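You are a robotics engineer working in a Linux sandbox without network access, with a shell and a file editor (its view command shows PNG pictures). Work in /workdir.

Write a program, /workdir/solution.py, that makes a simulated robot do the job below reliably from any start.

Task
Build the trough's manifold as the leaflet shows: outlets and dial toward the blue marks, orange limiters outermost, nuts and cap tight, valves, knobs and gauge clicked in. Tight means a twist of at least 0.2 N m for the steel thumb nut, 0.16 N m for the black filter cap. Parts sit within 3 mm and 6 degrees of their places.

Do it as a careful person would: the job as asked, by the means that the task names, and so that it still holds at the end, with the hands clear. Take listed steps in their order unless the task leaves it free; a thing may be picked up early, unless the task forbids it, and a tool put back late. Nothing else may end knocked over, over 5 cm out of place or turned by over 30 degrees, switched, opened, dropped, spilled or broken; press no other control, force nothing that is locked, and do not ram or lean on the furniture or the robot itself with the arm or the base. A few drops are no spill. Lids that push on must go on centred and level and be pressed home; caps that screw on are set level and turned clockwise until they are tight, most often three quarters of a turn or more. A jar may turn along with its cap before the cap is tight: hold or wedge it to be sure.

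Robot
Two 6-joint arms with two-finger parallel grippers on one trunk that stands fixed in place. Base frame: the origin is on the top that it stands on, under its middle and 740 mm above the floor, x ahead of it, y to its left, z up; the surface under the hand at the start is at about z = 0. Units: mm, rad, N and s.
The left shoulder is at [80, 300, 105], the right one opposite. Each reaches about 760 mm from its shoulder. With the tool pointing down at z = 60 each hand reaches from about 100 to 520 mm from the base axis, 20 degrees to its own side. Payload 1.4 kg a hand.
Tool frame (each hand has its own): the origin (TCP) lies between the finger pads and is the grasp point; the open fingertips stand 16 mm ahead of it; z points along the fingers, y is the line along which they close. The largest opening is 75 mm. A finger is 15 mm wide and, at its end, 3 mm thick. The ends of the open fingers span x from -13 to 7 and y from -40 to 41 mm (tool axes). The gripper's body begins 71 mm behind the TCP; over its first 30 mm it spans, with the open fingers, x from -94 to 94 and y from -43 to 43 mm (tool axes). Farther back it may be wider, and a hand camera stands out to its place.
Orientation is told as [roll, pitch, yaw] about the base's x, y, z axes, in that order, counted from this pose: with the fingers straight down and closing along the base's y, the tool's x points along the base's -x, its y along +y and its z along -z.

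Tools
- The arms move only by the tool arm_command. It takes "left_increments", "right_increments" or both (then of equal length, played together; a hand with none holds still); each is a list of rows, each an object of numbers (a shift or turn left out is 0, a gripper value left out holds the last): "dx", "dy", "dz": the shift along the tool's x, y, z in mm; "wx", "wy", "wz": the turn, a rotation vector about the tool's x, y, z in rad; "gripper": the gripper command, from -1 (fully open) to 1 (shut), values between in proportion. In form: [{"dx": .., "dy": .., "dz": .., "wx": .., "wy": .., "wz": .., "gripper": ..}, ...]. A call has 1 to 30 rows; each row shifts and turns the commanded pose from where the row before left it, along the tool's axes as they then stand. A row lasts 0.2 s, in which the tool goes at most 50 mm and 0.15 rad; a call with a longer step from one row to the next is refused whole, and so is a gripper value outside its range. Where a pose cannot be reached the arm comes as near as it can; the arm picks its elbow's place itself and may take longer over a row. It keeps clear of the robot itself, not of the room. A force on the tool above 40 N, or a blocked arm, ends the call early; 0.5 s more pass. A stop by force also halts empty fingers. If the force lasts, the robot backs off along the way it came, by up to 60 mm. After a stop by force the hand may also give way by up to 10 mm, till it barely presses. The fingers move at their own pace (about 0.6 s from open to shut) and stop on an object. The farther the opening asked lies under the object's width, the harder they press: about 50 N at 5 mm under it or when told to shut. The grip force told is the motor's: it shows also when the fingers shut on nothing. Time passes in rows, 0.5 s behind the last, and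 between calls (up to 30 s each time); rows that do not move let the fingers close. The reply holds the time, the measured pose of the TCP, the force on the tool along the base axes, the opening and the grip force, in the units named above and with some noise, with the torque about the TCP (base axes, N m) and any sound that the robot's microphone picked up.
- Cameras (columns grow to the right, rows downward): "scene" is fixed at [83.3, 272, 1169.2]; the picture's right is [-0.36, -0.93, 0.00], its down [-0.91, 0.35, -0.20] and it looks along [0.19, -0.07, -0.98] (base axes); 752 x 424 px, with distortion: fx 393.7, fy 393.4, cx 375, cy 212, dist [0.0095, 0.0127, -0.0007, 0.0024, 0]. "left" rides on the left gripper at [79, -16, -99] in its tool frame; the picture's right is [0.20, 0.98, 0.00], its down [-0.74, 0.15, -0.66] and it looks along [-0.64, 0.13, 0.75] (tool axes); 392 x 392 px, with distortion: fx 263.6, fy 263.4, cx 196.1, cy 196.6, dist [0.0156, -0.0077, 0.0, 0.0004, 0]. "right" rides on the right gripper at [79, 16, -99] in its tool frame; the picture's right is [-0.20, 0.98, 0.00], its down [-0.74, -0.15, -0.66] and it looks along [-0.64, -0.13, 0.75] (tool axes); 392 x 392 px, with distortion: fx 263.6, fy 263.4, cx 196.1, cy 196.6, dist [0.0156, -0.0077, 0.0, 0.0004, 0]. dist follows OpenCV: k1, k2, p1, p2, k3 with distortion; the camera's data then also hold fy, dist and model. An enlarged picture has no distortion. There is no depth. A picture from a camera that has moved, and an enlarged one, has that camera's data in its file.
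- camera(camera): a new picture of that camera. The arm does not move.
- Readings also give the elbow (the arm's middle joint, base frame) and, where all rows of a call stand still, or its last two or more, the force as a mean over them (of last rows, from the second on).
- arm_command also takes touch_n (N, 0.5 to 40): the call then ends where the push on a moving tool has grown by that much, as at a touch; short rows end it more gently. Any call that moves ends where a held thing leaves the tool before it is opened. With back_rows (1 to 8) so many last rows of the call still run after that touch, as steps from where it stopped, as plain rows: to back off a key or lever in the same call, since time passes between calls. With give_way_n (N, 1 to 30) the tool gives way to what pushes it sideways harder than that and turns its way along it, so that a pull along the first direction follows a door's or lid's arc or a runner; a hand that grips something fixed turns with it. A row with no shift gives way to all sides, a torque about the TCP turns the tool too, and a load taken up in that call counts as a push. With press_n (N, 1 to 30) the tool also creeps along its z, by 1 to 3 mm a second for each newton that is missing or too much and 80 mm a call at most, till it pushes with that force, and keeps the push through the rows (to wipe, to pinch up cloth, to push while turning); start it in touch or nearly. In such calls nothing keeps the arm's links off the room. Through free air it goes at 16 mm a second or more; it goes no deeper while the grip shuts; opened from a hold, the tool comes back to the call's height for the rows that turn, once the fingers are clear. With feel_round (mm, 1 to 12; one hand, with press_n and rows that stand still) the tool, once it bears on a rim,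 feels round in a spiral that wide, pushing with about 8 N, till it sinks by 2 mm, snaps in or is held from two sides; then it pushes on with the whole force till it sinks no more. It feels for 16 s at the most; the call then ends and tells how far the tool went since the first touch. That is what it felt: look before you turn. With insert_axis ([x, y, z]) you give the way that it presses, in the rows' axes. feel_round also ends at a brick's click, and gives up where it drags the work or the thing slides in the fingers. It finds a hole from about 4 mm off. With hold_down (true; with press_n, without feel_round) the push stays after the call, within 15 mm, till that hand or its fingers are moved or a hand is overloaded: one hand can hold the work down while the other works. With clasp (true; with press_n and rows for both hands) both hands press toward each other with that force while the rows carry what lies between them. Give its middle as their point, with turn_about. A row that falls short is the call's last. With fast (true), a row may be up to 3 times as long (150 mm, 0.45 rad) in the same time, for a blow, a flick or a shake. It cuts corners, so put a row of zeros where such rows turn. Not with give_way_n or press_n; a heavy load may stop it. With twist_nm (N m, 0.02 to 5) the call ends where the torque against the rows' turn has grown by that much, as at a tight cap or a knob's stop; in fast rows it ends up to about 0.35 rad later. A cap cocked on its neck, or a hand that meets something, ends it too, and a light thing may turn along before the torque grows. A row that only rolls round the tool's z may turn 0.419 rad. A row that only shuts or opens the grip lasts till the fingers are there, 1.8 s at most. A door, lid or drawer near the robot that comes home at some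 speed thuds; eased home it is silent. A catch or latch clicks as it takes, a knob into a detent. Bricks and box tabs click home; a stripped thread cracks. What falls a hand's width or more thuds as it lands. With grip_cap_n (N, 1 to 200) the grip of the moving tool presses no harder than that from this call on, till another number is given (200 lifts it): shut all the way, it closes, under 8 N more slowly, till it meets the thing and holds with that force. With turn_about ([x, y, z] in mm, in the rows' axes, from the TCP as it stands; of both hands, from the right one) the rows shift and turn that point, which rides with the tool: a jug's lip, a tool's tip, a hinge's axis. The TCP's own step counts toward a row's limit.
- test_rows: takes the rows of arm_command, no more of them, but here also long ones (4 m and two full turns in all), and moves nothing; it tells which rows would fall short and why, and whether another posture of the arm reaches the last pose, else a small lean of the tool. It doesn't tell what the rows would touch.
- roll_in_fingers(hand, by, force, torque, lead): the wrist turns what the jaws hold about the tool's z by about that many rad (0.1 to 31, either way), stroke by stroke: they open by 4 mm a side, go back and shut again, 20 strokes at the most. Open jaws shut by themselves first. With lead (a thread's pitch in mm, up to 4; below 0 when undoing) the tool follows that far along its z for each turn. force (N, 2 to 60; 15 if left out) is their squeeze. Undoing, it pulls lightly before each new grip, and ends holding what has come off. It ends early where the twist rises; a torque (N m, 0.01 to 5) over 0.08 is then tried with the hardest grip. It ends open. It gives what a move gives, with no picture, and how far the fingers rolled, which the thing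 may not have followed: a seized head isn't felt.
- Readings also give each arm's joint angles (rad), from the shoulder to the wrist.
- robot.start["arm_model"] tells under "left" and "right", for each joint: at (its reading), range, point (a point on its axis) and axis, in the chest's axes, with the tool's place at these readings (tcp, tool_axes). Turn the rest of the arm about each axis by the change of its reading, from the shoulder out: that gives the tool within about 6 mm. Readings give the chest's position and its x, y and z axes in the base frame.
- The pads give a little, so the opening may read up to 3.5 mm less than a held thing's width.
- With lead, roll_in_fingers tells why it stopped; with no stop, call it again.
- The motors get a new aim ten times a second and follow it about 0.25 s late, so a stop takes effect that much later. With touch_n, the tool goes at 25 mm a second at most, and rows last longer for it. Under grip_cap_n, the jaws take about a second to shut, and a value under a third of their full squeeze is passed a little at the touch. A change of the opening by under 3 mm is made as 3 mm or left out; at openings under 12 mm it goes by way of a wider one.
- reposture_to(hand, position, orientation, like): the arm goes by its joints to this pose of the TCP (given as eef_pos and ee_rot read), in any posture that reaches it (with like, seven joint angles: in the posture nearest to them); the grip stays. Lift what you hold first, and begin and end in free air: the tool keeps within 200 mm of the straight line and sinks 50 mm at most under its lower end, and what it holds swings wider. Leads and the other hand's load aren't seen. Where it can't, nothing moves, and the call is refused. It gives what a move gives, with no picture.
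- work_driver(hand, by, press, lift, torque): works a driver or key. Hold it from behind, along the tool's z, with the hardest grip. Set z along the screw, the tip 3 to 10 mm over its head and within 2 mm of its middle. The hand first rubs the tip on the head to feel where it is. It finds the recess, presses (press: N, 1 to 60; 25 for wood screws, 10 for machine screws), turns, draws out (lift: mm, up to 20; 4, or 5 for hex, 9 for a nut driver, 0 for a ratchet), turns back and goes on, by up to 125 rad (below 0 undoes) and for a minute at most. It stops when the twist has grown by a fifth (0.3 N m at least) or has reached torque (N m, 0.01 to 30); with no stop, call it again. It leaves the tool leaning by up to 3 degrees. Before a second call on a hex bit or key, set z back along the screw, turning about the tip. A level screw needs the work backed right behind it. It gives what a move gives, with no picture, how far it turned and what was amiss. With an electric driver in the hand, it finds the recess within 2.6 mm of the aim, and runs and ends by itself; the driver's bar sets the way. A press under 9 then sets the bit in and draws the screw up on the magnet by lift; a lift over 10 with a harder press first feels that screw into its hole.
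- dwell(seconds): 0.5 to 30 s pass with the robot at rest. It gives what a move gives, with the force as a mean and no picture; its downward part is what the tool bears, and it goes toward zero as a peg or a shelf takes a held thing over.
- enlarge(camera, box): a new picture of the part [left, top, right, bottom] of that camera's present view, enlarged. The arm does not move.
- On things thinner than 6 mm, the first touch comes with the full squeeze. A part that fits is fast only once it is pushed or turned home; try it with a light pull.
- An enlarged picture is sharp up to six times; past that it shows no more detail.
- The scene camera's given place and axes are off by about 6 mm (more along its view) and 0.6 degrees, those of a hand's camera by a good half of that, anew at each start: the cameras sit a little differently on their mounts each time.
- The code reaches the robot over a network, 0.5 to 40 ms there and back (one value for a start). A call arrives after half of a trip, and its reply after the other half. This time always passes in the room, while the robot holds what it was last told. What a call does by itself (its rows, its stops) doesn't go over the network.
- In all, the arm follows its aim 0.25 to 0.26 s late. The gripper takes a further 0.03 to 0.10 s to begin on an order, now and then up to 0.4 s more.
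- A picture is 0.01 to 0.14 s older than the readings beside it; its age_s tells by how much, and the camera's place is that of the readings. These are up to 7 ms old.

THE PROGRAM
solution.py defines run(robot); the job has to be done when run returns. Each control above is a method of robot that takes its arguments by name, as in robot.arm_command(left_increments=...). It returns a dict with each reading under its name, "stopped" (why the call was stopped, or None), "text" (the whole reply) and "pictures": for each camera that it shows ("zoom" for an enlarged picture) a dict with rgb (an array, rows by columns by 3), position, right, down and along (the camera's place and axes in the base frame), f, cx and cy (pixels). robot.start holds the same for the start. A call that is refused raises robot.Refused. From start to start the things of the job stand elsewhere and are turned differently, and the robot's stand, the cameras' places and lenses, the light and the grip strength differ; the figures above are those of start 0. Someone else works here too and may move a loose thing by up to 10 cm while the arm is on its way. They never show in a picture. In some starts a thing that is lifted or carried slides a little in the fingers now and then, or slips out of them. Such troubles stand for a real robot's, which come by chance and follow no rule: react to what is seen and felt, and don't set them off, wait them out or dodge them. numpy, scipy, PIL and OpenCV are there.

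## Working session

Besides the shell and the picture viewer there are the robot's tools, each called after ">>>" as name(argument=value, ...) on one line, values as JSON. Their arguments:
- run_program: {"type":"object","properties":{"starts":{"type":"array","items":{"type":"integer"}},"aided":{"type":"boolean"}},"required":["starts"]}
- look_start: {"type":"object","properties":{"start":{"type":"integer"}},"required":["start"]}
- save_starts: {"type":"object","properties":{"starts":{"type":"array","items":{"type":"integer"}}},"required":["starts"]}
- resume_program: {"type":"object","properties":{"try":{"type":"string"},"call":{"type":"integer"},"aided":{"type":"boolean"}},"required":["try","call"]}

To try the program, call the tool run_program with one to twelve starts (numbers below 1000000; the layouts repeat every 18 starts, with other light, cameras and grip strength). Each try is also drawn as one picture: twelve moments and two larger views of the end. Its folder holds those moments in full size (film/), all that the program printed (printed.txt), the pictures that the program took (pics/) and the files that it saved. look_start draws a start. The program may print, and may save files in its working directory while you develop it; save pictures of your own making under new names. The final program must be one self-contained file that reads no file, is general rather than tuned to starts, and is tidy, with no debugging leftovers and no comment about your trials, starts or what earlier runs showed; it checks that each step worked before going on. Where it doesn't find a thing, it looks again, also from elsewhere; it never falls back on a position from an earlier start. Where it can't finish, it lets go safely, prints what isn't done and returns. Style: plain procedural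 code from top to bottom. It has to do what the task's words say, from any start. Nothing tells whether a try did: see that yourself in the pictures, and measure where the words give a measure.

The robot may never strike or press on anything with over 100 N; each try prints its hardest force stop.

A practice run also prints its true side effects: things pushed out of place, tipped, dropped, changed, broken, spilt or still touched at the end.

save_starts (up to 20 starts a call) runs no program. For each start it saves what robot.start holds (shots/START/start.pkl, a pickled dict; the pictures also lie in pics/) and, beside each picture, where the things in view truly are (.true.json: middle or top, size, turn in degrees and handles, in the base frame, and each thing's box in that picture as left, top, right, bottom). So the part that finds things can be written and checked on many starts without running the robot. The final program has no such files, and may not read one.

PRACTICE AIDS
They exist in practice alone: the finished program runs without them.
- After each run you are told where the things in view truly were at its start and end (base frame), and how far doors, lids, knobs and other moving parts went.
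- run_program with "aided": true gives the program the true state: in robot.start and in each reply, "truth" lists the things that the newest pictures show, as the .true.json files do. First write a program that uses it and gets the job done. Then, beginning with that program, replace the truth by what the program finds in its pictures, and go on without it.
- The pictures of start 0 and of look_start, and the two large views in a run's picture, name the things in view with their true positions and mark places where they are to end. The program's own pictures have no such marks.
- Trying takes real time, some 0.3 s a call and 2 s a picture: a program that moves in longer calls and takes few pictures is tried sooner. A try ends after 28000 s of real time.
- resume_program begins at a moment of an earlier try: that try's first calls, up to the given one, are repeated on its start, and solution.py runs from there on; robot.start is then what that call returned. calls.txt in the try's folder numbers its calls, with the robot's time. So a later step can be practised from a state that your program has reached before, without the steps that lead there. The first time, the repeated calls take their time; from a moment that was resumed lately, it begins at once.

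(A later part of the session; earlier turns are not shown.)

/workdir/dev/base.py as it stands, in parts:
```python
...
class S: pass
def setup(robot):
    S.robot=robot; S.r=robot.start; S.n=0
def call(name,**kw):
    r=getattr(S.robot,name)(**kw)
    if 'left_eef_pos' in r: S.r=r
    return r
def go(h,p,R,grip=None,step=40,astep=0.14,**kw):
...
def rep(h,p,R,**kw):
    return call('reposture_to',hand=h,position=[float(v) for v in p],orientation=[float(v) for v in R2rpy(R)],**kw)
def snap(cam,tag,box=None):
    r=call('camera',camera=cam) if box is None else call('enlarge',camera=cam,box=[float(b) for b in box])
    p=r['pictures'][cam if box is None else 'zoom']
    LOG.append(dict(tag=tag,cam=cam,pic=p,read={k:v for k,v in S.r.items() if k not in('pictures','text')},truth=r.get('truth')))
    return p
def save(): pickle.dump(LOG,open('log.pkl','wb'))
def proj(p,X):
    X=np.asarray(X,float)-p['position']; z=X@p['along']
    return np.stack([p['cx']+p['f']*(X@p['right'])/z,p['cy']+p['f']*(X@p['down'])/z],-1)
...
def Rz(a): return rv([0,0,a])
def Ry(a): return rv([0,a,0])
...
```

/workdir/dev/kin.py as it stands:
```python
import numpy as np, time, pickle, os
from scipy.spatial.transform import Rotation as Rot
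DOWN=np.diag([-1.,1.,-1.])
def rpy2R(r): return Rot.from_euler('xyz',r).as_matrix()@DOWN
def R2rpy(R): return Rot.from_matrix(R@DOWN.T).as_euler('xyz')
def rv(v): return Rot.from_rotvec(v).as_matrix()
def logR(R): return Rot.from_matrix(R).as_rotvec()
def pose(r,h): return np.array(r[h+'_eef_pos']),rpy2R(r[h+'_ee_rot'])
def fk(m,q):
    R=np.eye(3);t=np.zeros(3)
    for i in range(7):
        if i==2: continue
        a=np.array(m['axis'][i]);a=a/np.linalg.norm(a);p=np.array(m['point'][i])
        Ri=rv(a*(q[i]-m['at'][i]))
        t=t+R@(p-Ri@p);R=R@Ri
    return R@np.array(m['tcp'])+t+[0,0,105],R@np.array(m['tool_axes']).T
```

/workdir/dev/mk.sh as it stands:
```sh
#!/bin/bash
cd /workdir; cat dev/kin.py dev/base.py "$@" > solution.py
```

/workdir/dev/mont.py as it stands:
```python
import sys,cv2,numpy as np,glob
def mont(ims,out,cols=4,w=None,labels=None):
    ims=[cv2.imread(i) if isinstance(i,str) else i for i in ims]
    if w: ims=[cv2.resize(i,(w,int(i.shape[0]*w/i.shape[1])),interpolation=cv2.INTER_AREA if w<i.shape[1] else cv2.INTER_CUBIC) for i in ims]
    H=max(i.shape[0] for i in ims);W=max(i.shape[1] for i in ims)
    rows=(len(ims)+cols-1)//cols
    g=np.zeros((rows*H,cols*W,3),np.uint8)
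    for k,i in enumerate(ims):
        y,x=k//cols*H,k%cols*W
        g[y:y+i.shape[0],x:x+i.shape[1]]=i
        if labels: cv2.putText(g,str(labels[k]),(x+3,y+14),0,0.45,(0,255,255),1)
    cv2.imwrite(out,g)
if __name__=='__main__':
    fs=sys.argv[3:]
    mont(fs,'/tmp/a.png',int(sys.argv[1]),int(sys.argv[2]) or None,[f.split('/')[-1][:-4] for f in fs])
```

View /tmp/a.png

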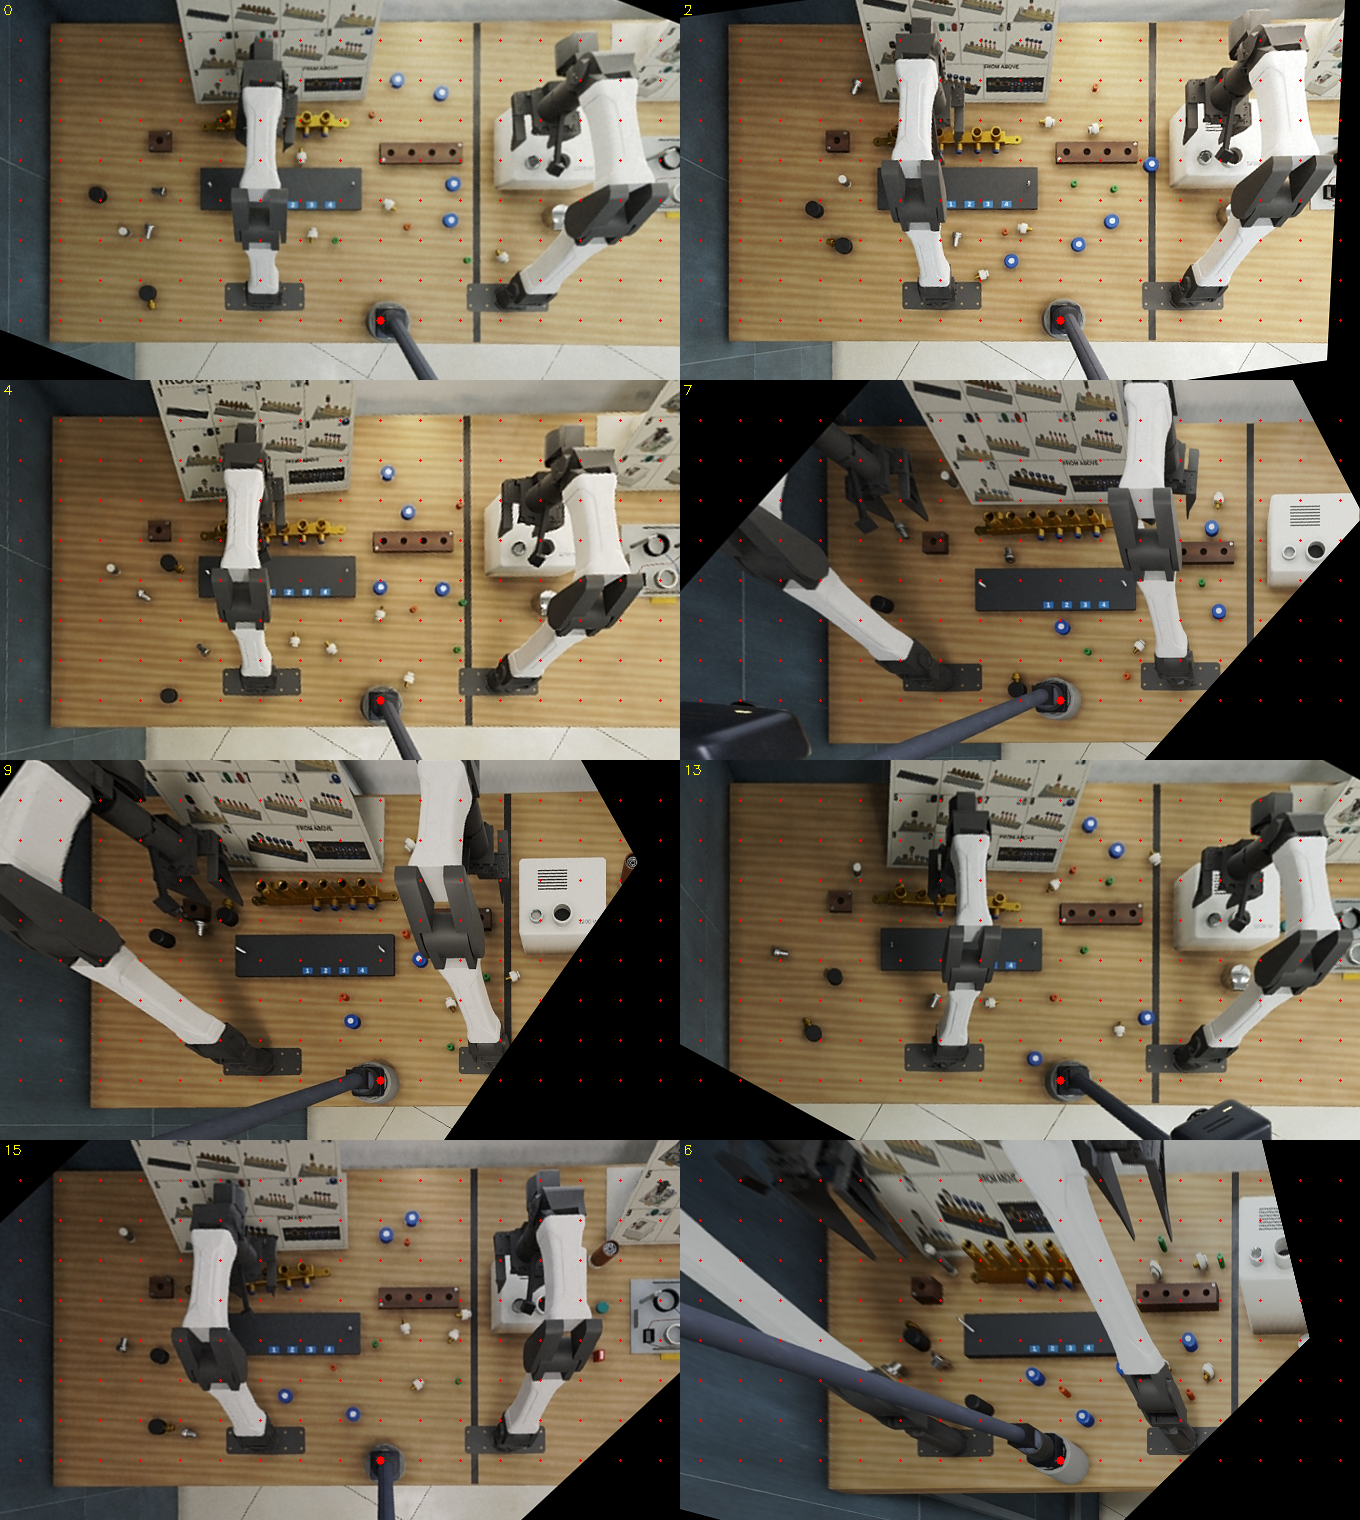

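```bash
cd /workdir; python3 - <<'E'
import json,glob
seen={}
for f in glob.glob('shots/*/pics/*.true.json'):
    for t in json.load(open(f))['things']:
        seen.setdefault(t['name'],t)
for k,t in seen.items(): print(t)
E
cat > dev/e1.py <<'E'
def run(robot):
    setup(robot)
    t0=time.time();print('T0',t0)
    go('right',[330,-330,170],Ry(-0.2)@DOWN)
    go('left',[330,294,170],Ry(-0.2)@DOWN)
    rep('left',[30,560,170],Rz(1.7)@Ry(-0.2)@DOWN)
    rep('right',[100,-560,200],Rz(-1.5)@Ry(-0.4)@DOWN)
    p=snap('scene','s')
    T=[t for t in robot.start['truth'] if 'pipe' in t['name']][0]['centre']
    yb={487:250,447:250,443:250,468:250,416:360}[int(T[0])]
    for X in [(330,yb+y,10) for y in (-160,-50,50,160)]+[(T[0],T[1]+y,30) for y in (-140,-45,45,140)]+[(418,yb-352+y,10) for y in (-50,50)]+[(445,yb+300,10)]:
        u=proj(p,X); snap('scene','z',[u[0]-62,u[1]-35,u[0]+62,u[1]+35])
    save();print('T1',time.time())
E
dev/mk.sh dev/e1.py
```

```text
{'name': 'brass manifold pipe', 'centre': [468.0, 257.0, 27.0], 'size': [372.0, 67.0, 54.0], 'yaw': -97.0, 'tilt': 0, 'foot_top_z': [0.0, 54.0], 'box': [381, 202, 440, 269]}
{'name': 'mesh filter', 'centre': [219.0, 635.0, 20.0], 'size': [19.0, 19.0, 40.0], 'yaw': 105.0, 'tilt': 0, 'foot_top_z': [0.0, 40.0], 'box': [236, 188, 245, 206]}
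{'name': 'orange flow limiter', 'centre': [353.0, -140.0, 9.0], 'size': [16.0, 16.0, 18.0], 'yaw': 156.0, 'tilt': 0, 'foot_top_z': [0.0, 18.0], 'box': [446, 321, 458, 338]}
{'name': 'green flow limiter', 'centre': [493.0, -180.0, 9.0], 'size': [16.0, 16.0, 18.0], 'yaw': -140.0, 'tilt': 0, 'foot_top_z': [0.0, 18.0], 'box': [552, 314, 566, 329]}
{'name': 'steel thumb nut', 'centre': [517.0, 503.0, 11.0], 'size': [25.0, 25.0, 33.0], 'yaw': 159.0, 'tilt': 77, 'foot_top_z': [-5.0, 27.0]}
{'name': 'black filter cap', 'centre': [383.0, 555.0, 14.0], 'size': [37.0, 37.0, 28.0], 'yaw': -98.0, 'tilt': 0, 'foot_top_z': [0.0, 28.0], 'box': [307, 193, 314, 206]}
{'name': 'white valve head', 'centre': [230.0, 299.0, 12.0], 'size': [24.0, 24.0, 37.0], 'yaw': 161.0, 'tilt': 90, 'foot_top_z': [0.0, 24.0], 'box': [269, 234, 289, 247]}
{'name': 'blue valve knob', 'centre': [314.0, -50.0, 8.0], 'size': [35.0, 35.0, 15.0], 'yaw': 78.0, 'tilt': 0, 'foot_top_z': [0.0, 15.0], 'box': [383, 298, 408, 318]}
{'name': 'pressure gauge', 'centre': [337.0, 433.0, 11.0], 'size': [40.0, 22.0, 62.0], 'yaw': -171.0, 'tilt': 91, 'foot_top_z': [-1.0, 22.0], 'box': [297, 178, 315, 192]}
{'name': 'air nozzle', 'centre': [255.0, -810.0, 21.0], 'size': [54.0, 64.0, 42.0], 'yaw': -90.0, 'tilt': 0, 'foot_top_z': [0.0, 42.0], 'box': [757, 382, 761, 406]}
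{'name': 'white dryer cover', 'centre': [415.0, -265.0, 56.0], 'size': [195.0, 175.0, 112.0], 'yaw': -90.0, 'tilt': 0, 'foot_top_z': [0.0, 112.0], 'box': [552, 232, 740, 367]}
{'name': 'manifold board', 'centre': [327.0, 360.0, 18.0], 'size': [400.0, 105.0, 36.0], 'yaw': -90.0, 'tilt': 0, 'foot_top_z': [0.0, 36.0], 'box': [274, 193, 405, 258]}
```

>>> run_program(starts=[2,13,1], aided=true)

```text
start 2: the program ran to its end; ended at 6 s after 16 calls; force stops 0; side effects: none; picture: runs/007_start2/film.png
truly, at the start (base frame, mm): brass manifold pipe middle [447.0, 287.0, 27.0], turned -90.0 degrees; mesh filter middle [342.0, 539.0, 20.0], turned 107.0 degrees; orange flow limiter middle [219.0, 141.0, 9.0], turned -174.0 degrees; green flow limiter middle [338.0, -30.0, 9.0], turned -173.0 degrees; green flow limiter middle [325.0, -128.0, 9.0], turned -57.0 degrees; orange flow limiter middle [577.0, -82.0, 9.0], turned 6.0 degrees; steel thumb nut middle [200.0, 263.0, 11.0], turned 167.0 degrees; steel thumb nut middle [579.0, 515.0, 11.0], turned 151.0 degrees; black filter cap middle [274.0, 616.0, 14.0], turned 101.0 degrees; white valve head middle [474.0, -83.0, 12.0], turned 108.0 degrees; blue valve knob middle [245.0, -123.0, 8.0], turned 70.0 degrees; white valve head middle [110.0, 201.0, 12.0], turned -70.0 degrees; blue valve knob middle [187.0, -41.0, 8.0], turned 133.0 degrees; white valve head middle [226.0, 92.0, 12.0], turned 80.0 degrees; blue valve knob middle [146.0, 126.0, 8.0], turned 125.0 degrees; white valve head middle [490.0, 38.0, 12.0], turned -94.0 degrees
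truly, at the end (base frame, mm): brass manifold pipe middle [447.0, 287.0, 27.0], turned -90.0 degrees; mesh filter middle [342.0, 539.0, 20.0], turned 107.0 degrees; orange flow limiter middle [219.0, 141.0, 9.0], turned -174.0 degrees; green flow limiter middle [338.0, -30.0, 9.0], turned -173.0 degrees; green flow limiter middle [325.0, -128.0, 9.0], turned -57.0 degrees; orange flow limiter middle [577.0, -82.0, 9.0], turned 6.0 degrees; steel thumb nut middle [200.0, 263.0, 11.0], turned 167.0 degrees; steel thumb nut middle [579.0, 515.0, 11.0], turned 151.0 degrees; black filter cap middle [274.0, 616.0, 14.0], turned 101.0 degrees; white valve head middle [474.0, -83.0, 12.0], turned 108.0 degrees; blue valve knob middle [245.0, -123.0, 8.0], turned 70.0 degrees; white valve head middle [110.0, 201.0, 12.0], turned -70.0 degrees; blue valve knob middle [187.0, -41.0, 8.0], turned 133.0 degrees; white valve head middle [226.0, 92.0, 12.0], turned 80.0 degrees; blue valve knob middle [146.0, 126.0, 8.0], turned 125.0 degrees; white valve head middle [490.0, 38.0, 12.0], turned -94.0 degrees
T0 1798245082.1618876
T1 1798245097.9338398

start 13: the program ran to its end; ended at 6 s after 16 calls; force stops 0; side effects: none; picture: runs/007_start13/film.png
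truly, at the start (base frame, mm): brass manifold pipe middle [443.0, 297.0, 27.0], turned -93.0 degrees; mesh filter middle [518.0, 518.0, 20.0], turned -76.0 degrees; orange flow limiter middle [524.0, -16.0, 9.0], turned 67.0 degrees; green flow limiter middle [495.0, -105.0, 9.0], turned 8.0 degrees; green flow limiter middle [326.0, -44.0, 9.0], turned 57.0 degrees; orange flow limiter middle [208.0, 31.0, 9.0], turned 29.0 degrees; steel thumb nut middle [317.0, 708.0, 11.0], turned -96.0 degrees; steel thumb nut middle [199.0, 327.0, 11.0], turned 154.0 degrees; black filter cap middle [257.0, 573.0, 14.0], turned 28.0 degrees; white valve head middle [482.0, 35.0, 12.0], turned -47.0 degrees; blue valve knob middle [159.0, -198.0, 8.0], turned 62.0 degrees; white valve head middle [195.0, 184.0, 12.0], turned 97.0 degrees; blue valve knob middle [573.0, -123.0, 8.0], turned 103.0 degrees; white valve head middle [132.0, -130.0, 12.0], turned 177.0 degrees; blue valve knob middle [57.0, 77.0, 8.0], turned -77.0 degrees; white valve head middle [554.0, -214.0, 12.0], turned -152.0 degrees
truly, at the end (base frame, mm): brass manifold pipe middle [443.0, 297.0, 27.0], turned -93.0 degrees; mesh filter middle [518.0, 518.0, 20.0], turned -76.0 degrees; orange flow limiter middle [524.0, -16.0, 9.0], turned 67.0 degrees; green flow limiter middle [495.0, -105.0, 9.0], turned 8.0 degrees; green flow limiter middle [326.0, -44.0, 9.0], turned 57.0 degrees; orange flow limiter middle [208.0, 31.0, 9.0], turned 29.0 degrees; steel thumb nut middle [317.0, 708.0, 11.0], turned -96.0 degrees; steel thumb nut middle [199.0, 327.0, 11.0], turned 154.0 degrees; black filter cap middle [257.0, 573.0, 14.0], turned 28.0 degrees; white valve head middle [482.0, 35.0, 12.0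], turned -47.0 degrees; blue valve knob middle [159.0, -198.0, 8.0], turned 62.0 degrees; white valve head middle [195.0, 184.0, 12.0], turned 97.0 degrees; blue valve knob middle [573.0, -123.0, 8.0], turned 103.0 degrees; white valve head middle [132.0, -130.0, 12.0], turned 177.0 degrees; blue valve knob middle [57.0, 77.0, 8.0], turned -77.0 degrees; white valve head middle [554.0, -214.0, 12.0], turned -152.0 degrees
T0 1798245081.8855577
T1 1798245097.1386378

start 1: the program ran to its end; ended at 6 s after 16 calls; force stops 0; side effects: none; picture: runs/007_start1/film.png
truly, at the start (base frame, mm): brass manifold pipe middle [416.0, 334.0, 27.0], turned -98.0 degrees; orange flow limiter middle [391.0, 99.0, 9.0], turned 97.0 degrees; green flow limiter middle [157.0, 320.0, 9.0], turned -65.0 degrees; green flow limiter middle [121.0, 200.0, 9.0], turned -112.0 degrees; orange flow limiter middle [-12.0, 149.0, 9.0], turned -118.0 degrees; steel thumb nut middle [158.0, 770.0, 11.0], turned 65.0 degrees; steel thumb nut middle [118.0, 581.0, 11.0], turned -137.0 degrees; black filter cap middle [536.0, 608.0, 14.0], turned -173.0 degrees; white valve head middle [329.0, 50.0, 15.0], turned -159.0 degrees; blue valve knob middle [505.0, -59.0, 8.0], turned 70.0 degrees; white valve head middle [164.0, 46.0, 12.0], turned -180.0 degrees; blue valve knob middle [56.0, -161.0, 8.0], turned -39.0 degrees; white valve head middle [96.0, 119.0, 12.0], turned -36.0 degrees; white valve head middle [303.0, -168.0, 12.0], turned 15.0 degrees; blue valve knob middle [456.0, -147.0, 8.0], turned 8.0 degrees; pressure gauge middle [290.0, 602.0, 11.0], turned -146.0 degrees
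truly, at the end (base frame, mm): brass manifold pipe middle [416.0, 334.0, 27.0], turned -98.0 degrees; green flow limiter middle [157.0, 320.0, 9.0], turned -65.0 degrees; green flow limiter middle [121.0, 200.0, 9.0], turned -112.0 degrees; orange flow limiter middle [-12.0, 149.0, 9.0], turned -118.0 degrees; black filter cap middle [536.0, 608.0, 14.0], turned -173.0 degrees; blue valve knob middle [505.0, -59.0, 8.0], turned 70.0 degrees; white valve head middle [164.0, 46.0, 12.0], turned -180.0 degrees; blue valve knob middle [56.0, -161.0, 8.0], turned -39.0 degrees; white valve head middle [96.0, 119.0, 12.0], turned -36.0 degrees; blue valve knob middle [491.0, 64.0, 8.0], turned 76.0 degrees; white valve head middle [303.0, -168.0, 12.0], turned 15.0 degrees; pressure gauge middle [290.0, 602.0, 11.0], turned -146.0 degrees; red fuse carrier middle [215.0, -475.0, 16.0], turned -90.0 degrees; air nozzle middle [205.0, -360.0, 21.0], turned -90.0 degrees; dryer wall plate middle [307.0, -660.0, 41.0], turned -90.0 degrees; teal button cap middle [335.0, -485.0, 10.0], turned -90.0 degrees
T0 1798245084.3313832
T1 1798245100.387234
```

```bash
cd /workdir; cat > /tmp/m.py <<'E'
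import pickle,sys,glob,cv2
sys.path.insert(0,'dev')
from mont import mont
L=pickle.load(open('runs/007_start1/log.pkl','rb'))
L2=pickle.load(open('runs/007_start2/log.pkl','rb'))
ims=[L[i]['pic']['rgb'][:,:,::-1].copy() for i in (1,5,8)]+[L2[i]['pic']['rgb'][:,:,::-1].copy() for i in (1,5,8,9,11)]
mont(ims,'/tmp/a.png',2)
E
python3 /tmp/m.py
```

```text
(no output)
```

View /tmp/a.png

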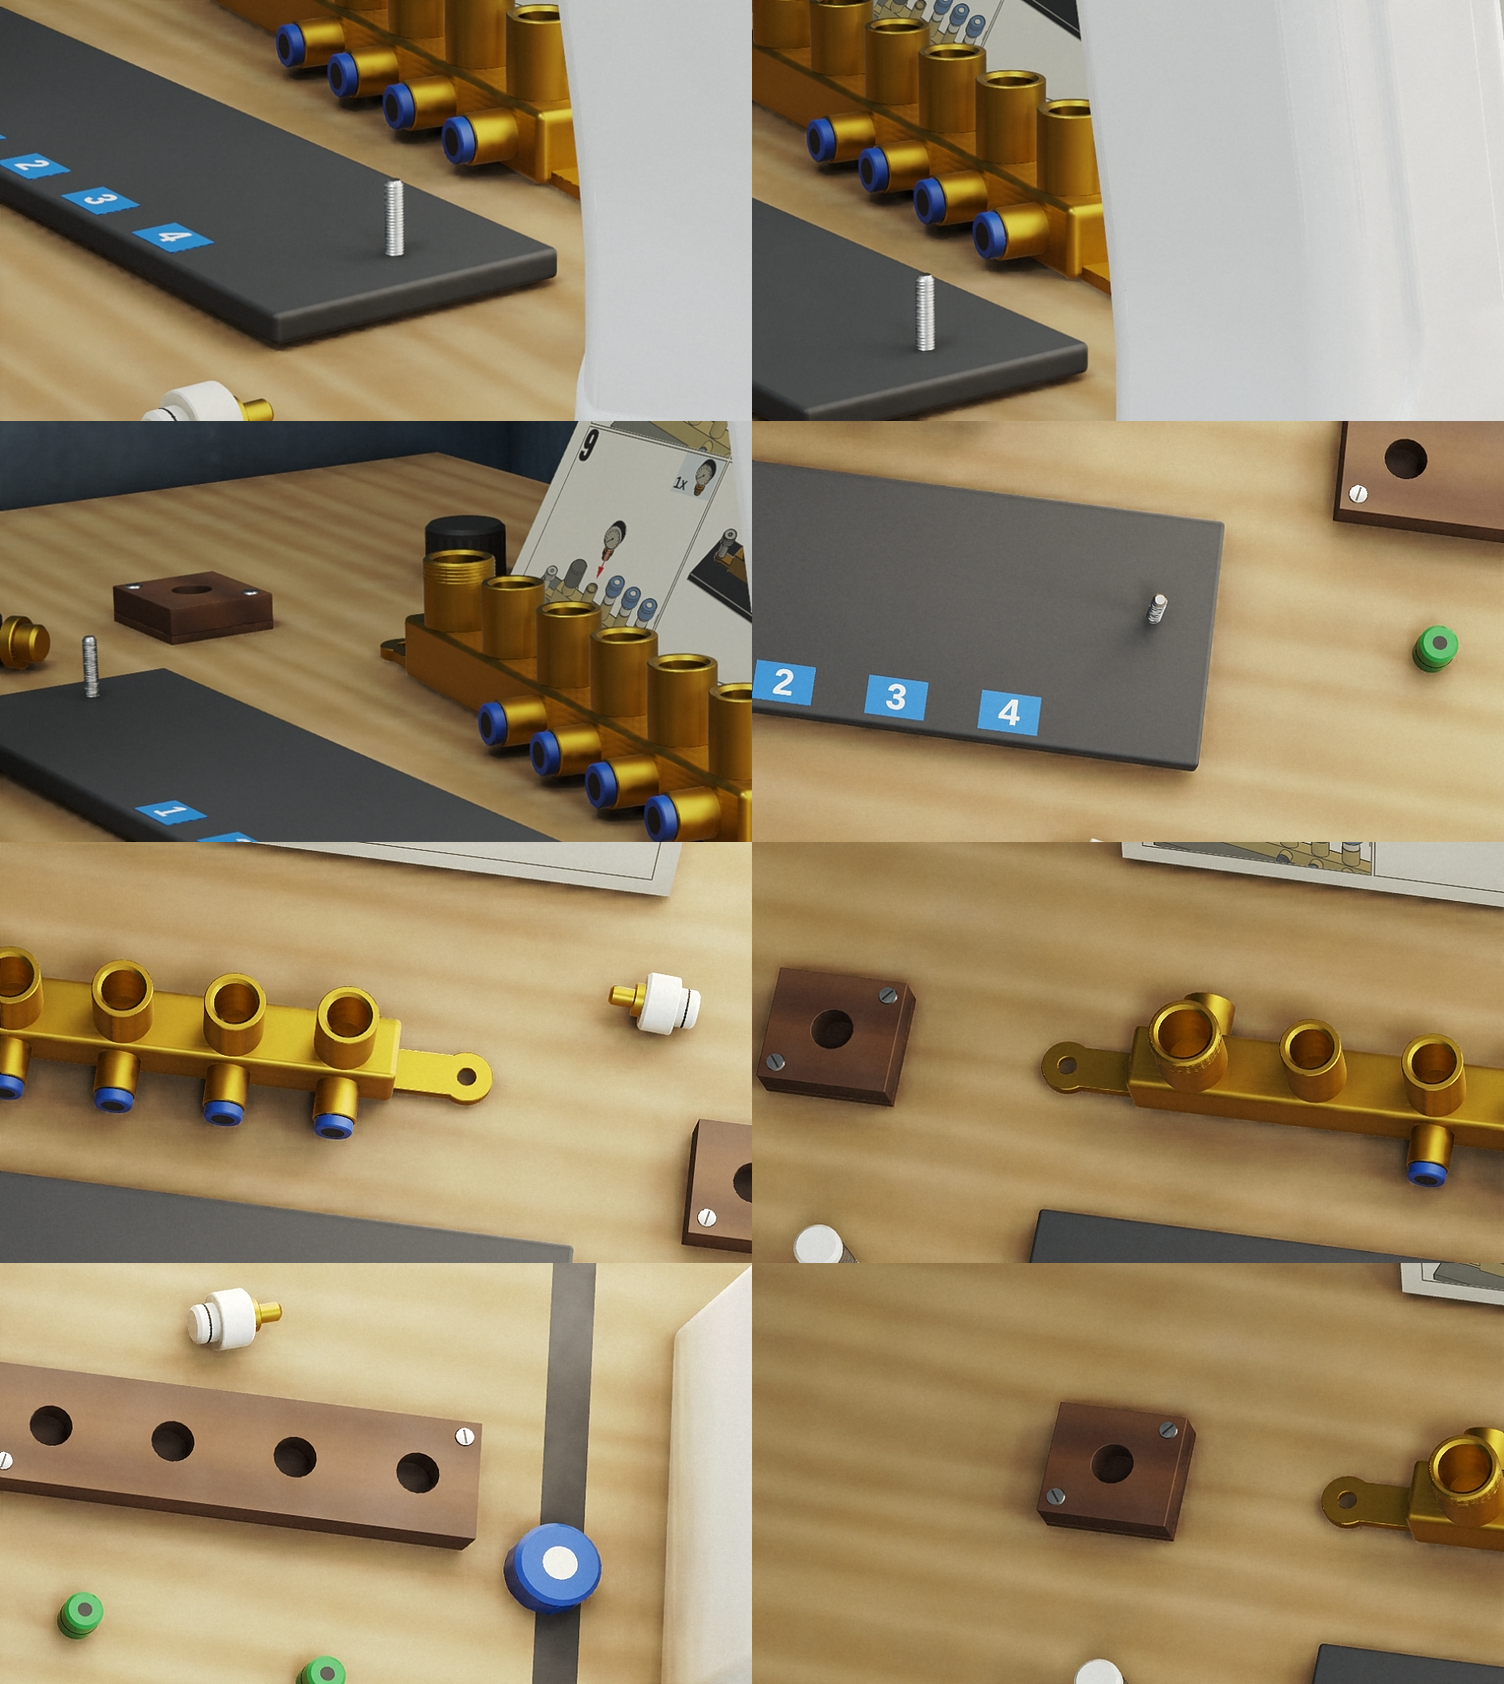

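```bash
cd /workdir; cat > dev/ortho.py <<'E'
import numpy as np,cv2
def ortho(pics,x0,x1,y0,y1,z,res=0.25,grid=10):
    xs=np.arange(x1,x0,-res); ys=np.arange(y1,y0,-res)
    W=np.stack(list(np.meshgrid(xs,ys,indexing='ij'))+[np.zeros((len(xs),len(ys)))+z],-1)
    out=np.zeros(W.shape,np.uint8)
    for p in pics:
        X=W-p['position']; d=X@p['along']; u=p['cx']+p['f']*(X@p['right'])/d; v=p['cy']+p['f']*(X@p['down'])/d
        im=cv2.remap(p['rgb'][:,:,::-1].copy(),u.astype('f'),v.astype('f'),cv2.INTER_CUBIC)
        m=(u>1)&(v>1)&(u<p['rgb'].shape[1]-2)&(v<p['rgb'].shape[0]-2)
        out[m]=im[m]
    if grid:
        for x in range(int(np.ceil(x0/grid))*grid,int(x1),grid):
            cv2.putText(out,str(x),(0,int((x1-x)/res)),0,0.35,(0,0,255),1)
            for y in range(int(np.ceil(y0/grid))*grid,int(y1),grid):
                cv2.circle(out,(int(round((y1-y)/res)),int(round((x1-x)/res))),1,(0,0,255),-1)
        for y in range(int(np.ceil(y0/grid))*grid,int(y1),grid):
            cv2.putText(out,str(y),(int((y1-y)/res)-10,10),0,0.35,(0,0,255),1)
    return out
E
cat > /tmp/m.py <<'E'
import pickle,sys,glob,cv2,numpy as np
sys.path.insert(0,'dev')
from ortho import ortho
L=[l['pic'] for l in pickle.load(open('runs/007_start2/log.pkl','rb'))][1:]
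a=ortho(L[:4],265,390,40,480,10,0.28)
b=ortho(L[4:8],400,510,40,480,54,0.28)
c=ortho(L[4:8],410,490,40,480,4,0.28)
d=ortho(L[8:10],380,460,-230,210,20,0.28)
cv2.imwrite('/tmp/a.png',np.vstack([a,b,c,d]))
E
python3 /tmp/m.py
```

```text
(no output)
```

View /tmp/a.png

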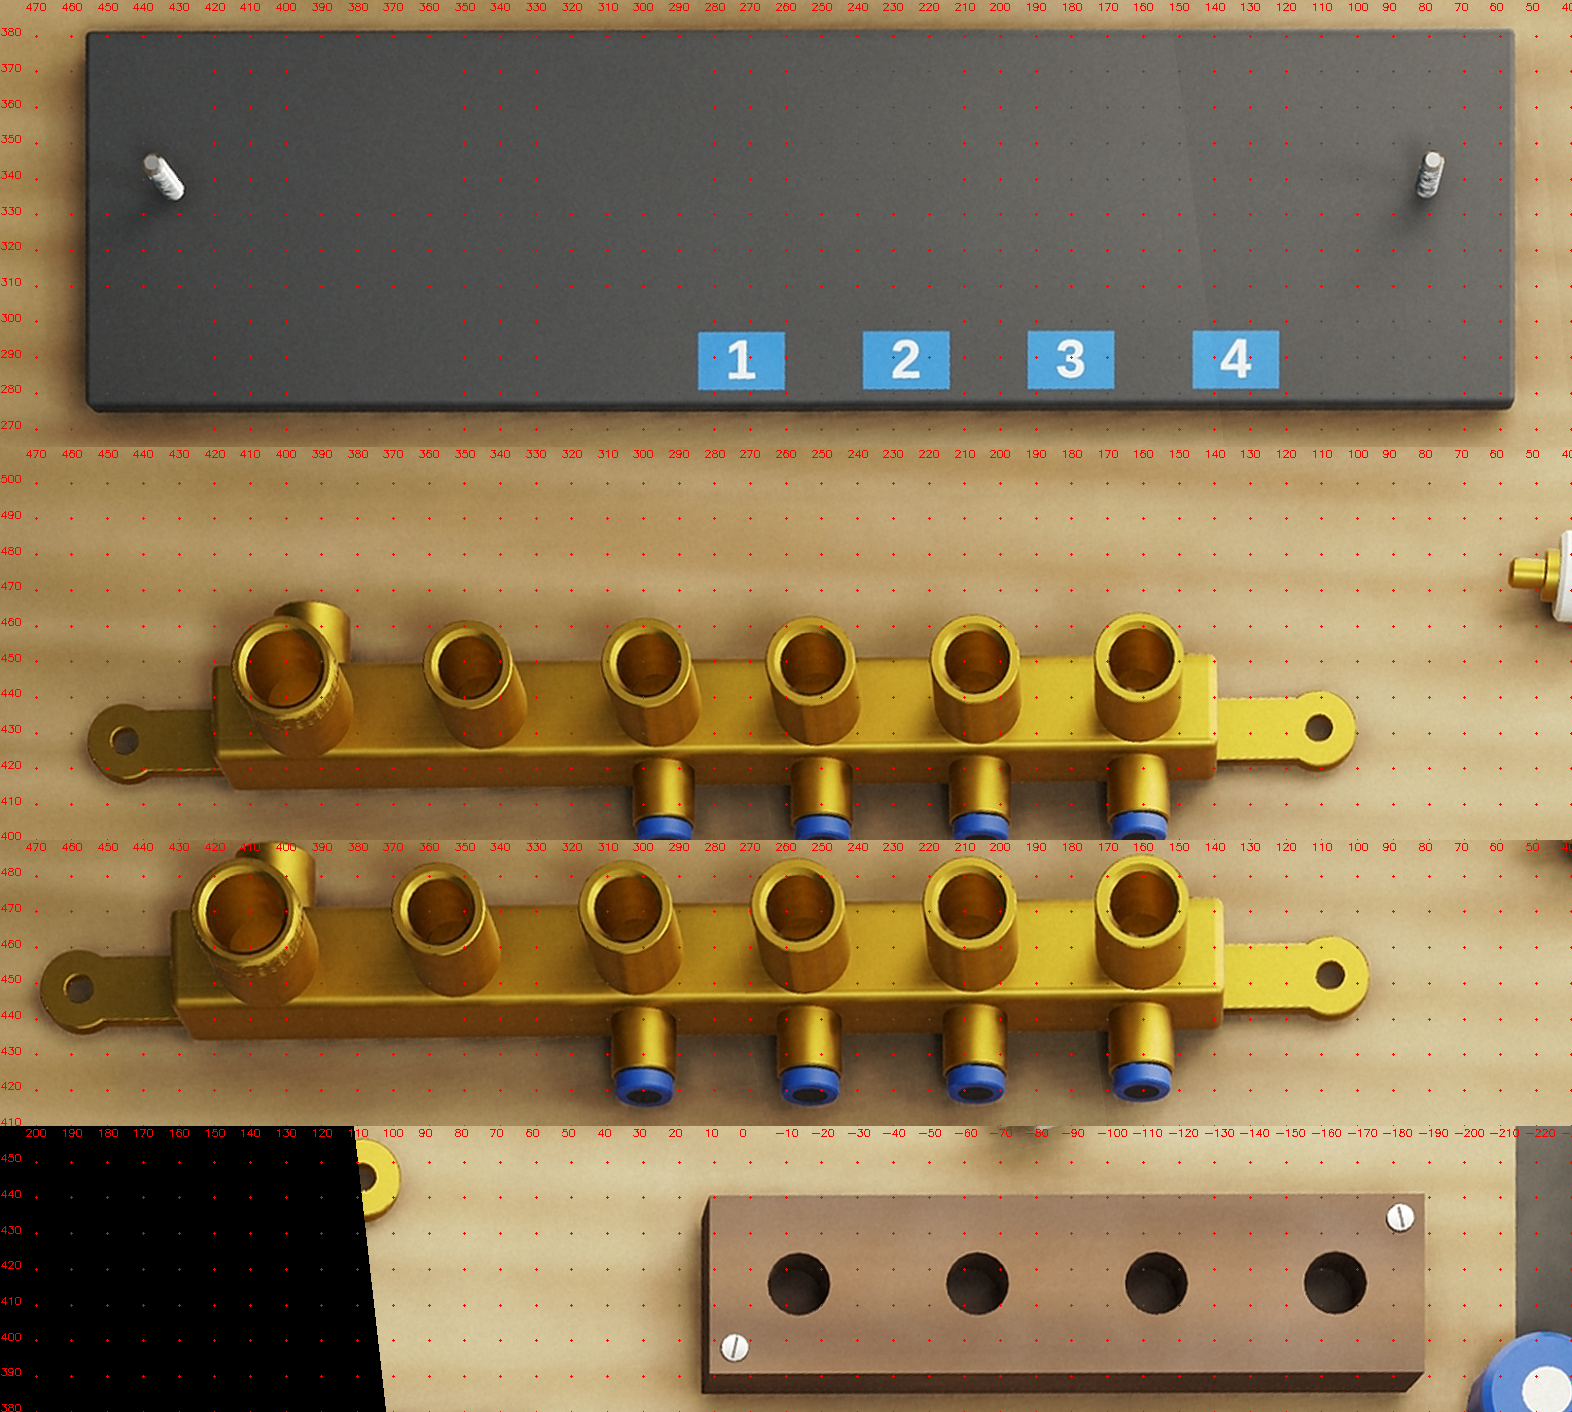

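```bash
cd /workdir
cat > dev/e1.py <<'E'
def run(robot):
    setup(robot)
    T=[t for t in robot.start['truth'] if 'pipe' in t['name']][0]['centre']
    B=np.array({447:(327,250,10),435:(277,10,10)}[int(T[0])])
    go('right',[330,-330,170],Ry(-0.2)@DOWN)
    go('left',[330,294,170],Ry(-0.2)@DOWN)
    h='left' if B[1]>100 else 'right'
    if h=='right': rep('left',[250,400,200],Rz(0.4)@Ry(-0.4)@DOWN)
    else: rep('right',[200,-400,200],Rz(-0.5)@Ry(-0.4)@DOWN)
    m=robot.start['arm_model'][h]
    pickle.dump(robot.start['arm_model'],open('model.pkl','wb'))
    rng=np.random.default_rng(1)
    n=0
    lo=np.array([r[0] for r in m['range']]);hi=np.array([r[1] for r in m['range']])
    while n<70:
        q=rng.uniform([-1.6,-0.7,0,0.7,0.4,0.8,-2],[1.6,1.0,0,2.4,1.5,2.35,2])
        p,R=fk(m,q); s=1 if h=='left' else -1
        c=p+R@[79,-16*s,-99]
        if not(110<p[2]<260 and p[0]<B[0]+130 and c[2]>130 and p[0]>120 and -300<p[1]<600 and R[2,2]<-0.6): continue
        pic=dict(position=c,right=R@[0.2*s,0.98,0],down=R@[-.74,.15*s,-.66],along=R@[-.64,.13*s,.75],f=263.6,cx=196,cy=196.6)
        X=B+[[-40,16,0],[-40,-30,0],[-40,-76,0],[-40,-122,0],[60,-50,0]]
        u=proj(pic,X)
        if not(((X-c)@pic['along']>0).all() and (u>15).all() and (u[:,0]<377).all() and (u[:4,1]<160).all() and u[4,1]<280 and np.linalg.norm(X[1]-c)<400): continue
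        try: rep(h,p,R)
        except robot.Refused as e: continue
        if S.r['stopped']: print(S.r['stopped'])
        call('dwell',seconds=0.5)
        snap(h,'c'); n+=1
        if n%14==0:
            for k in (0,1,3,4,5,6):
                for sg in (1,-1):
                    dq=np.zeros(7);dq[k]=0.06*sg
                    go(h,*fk(m,np.clip(q+dq,lo,hi)));go(h,p,R);call('dwell',seconds=0.5);snap(h,'h%d%+d'%(k,sg))
    save()
E
dev/mk.sh dev/e1.py
```

```text
(no output)
```

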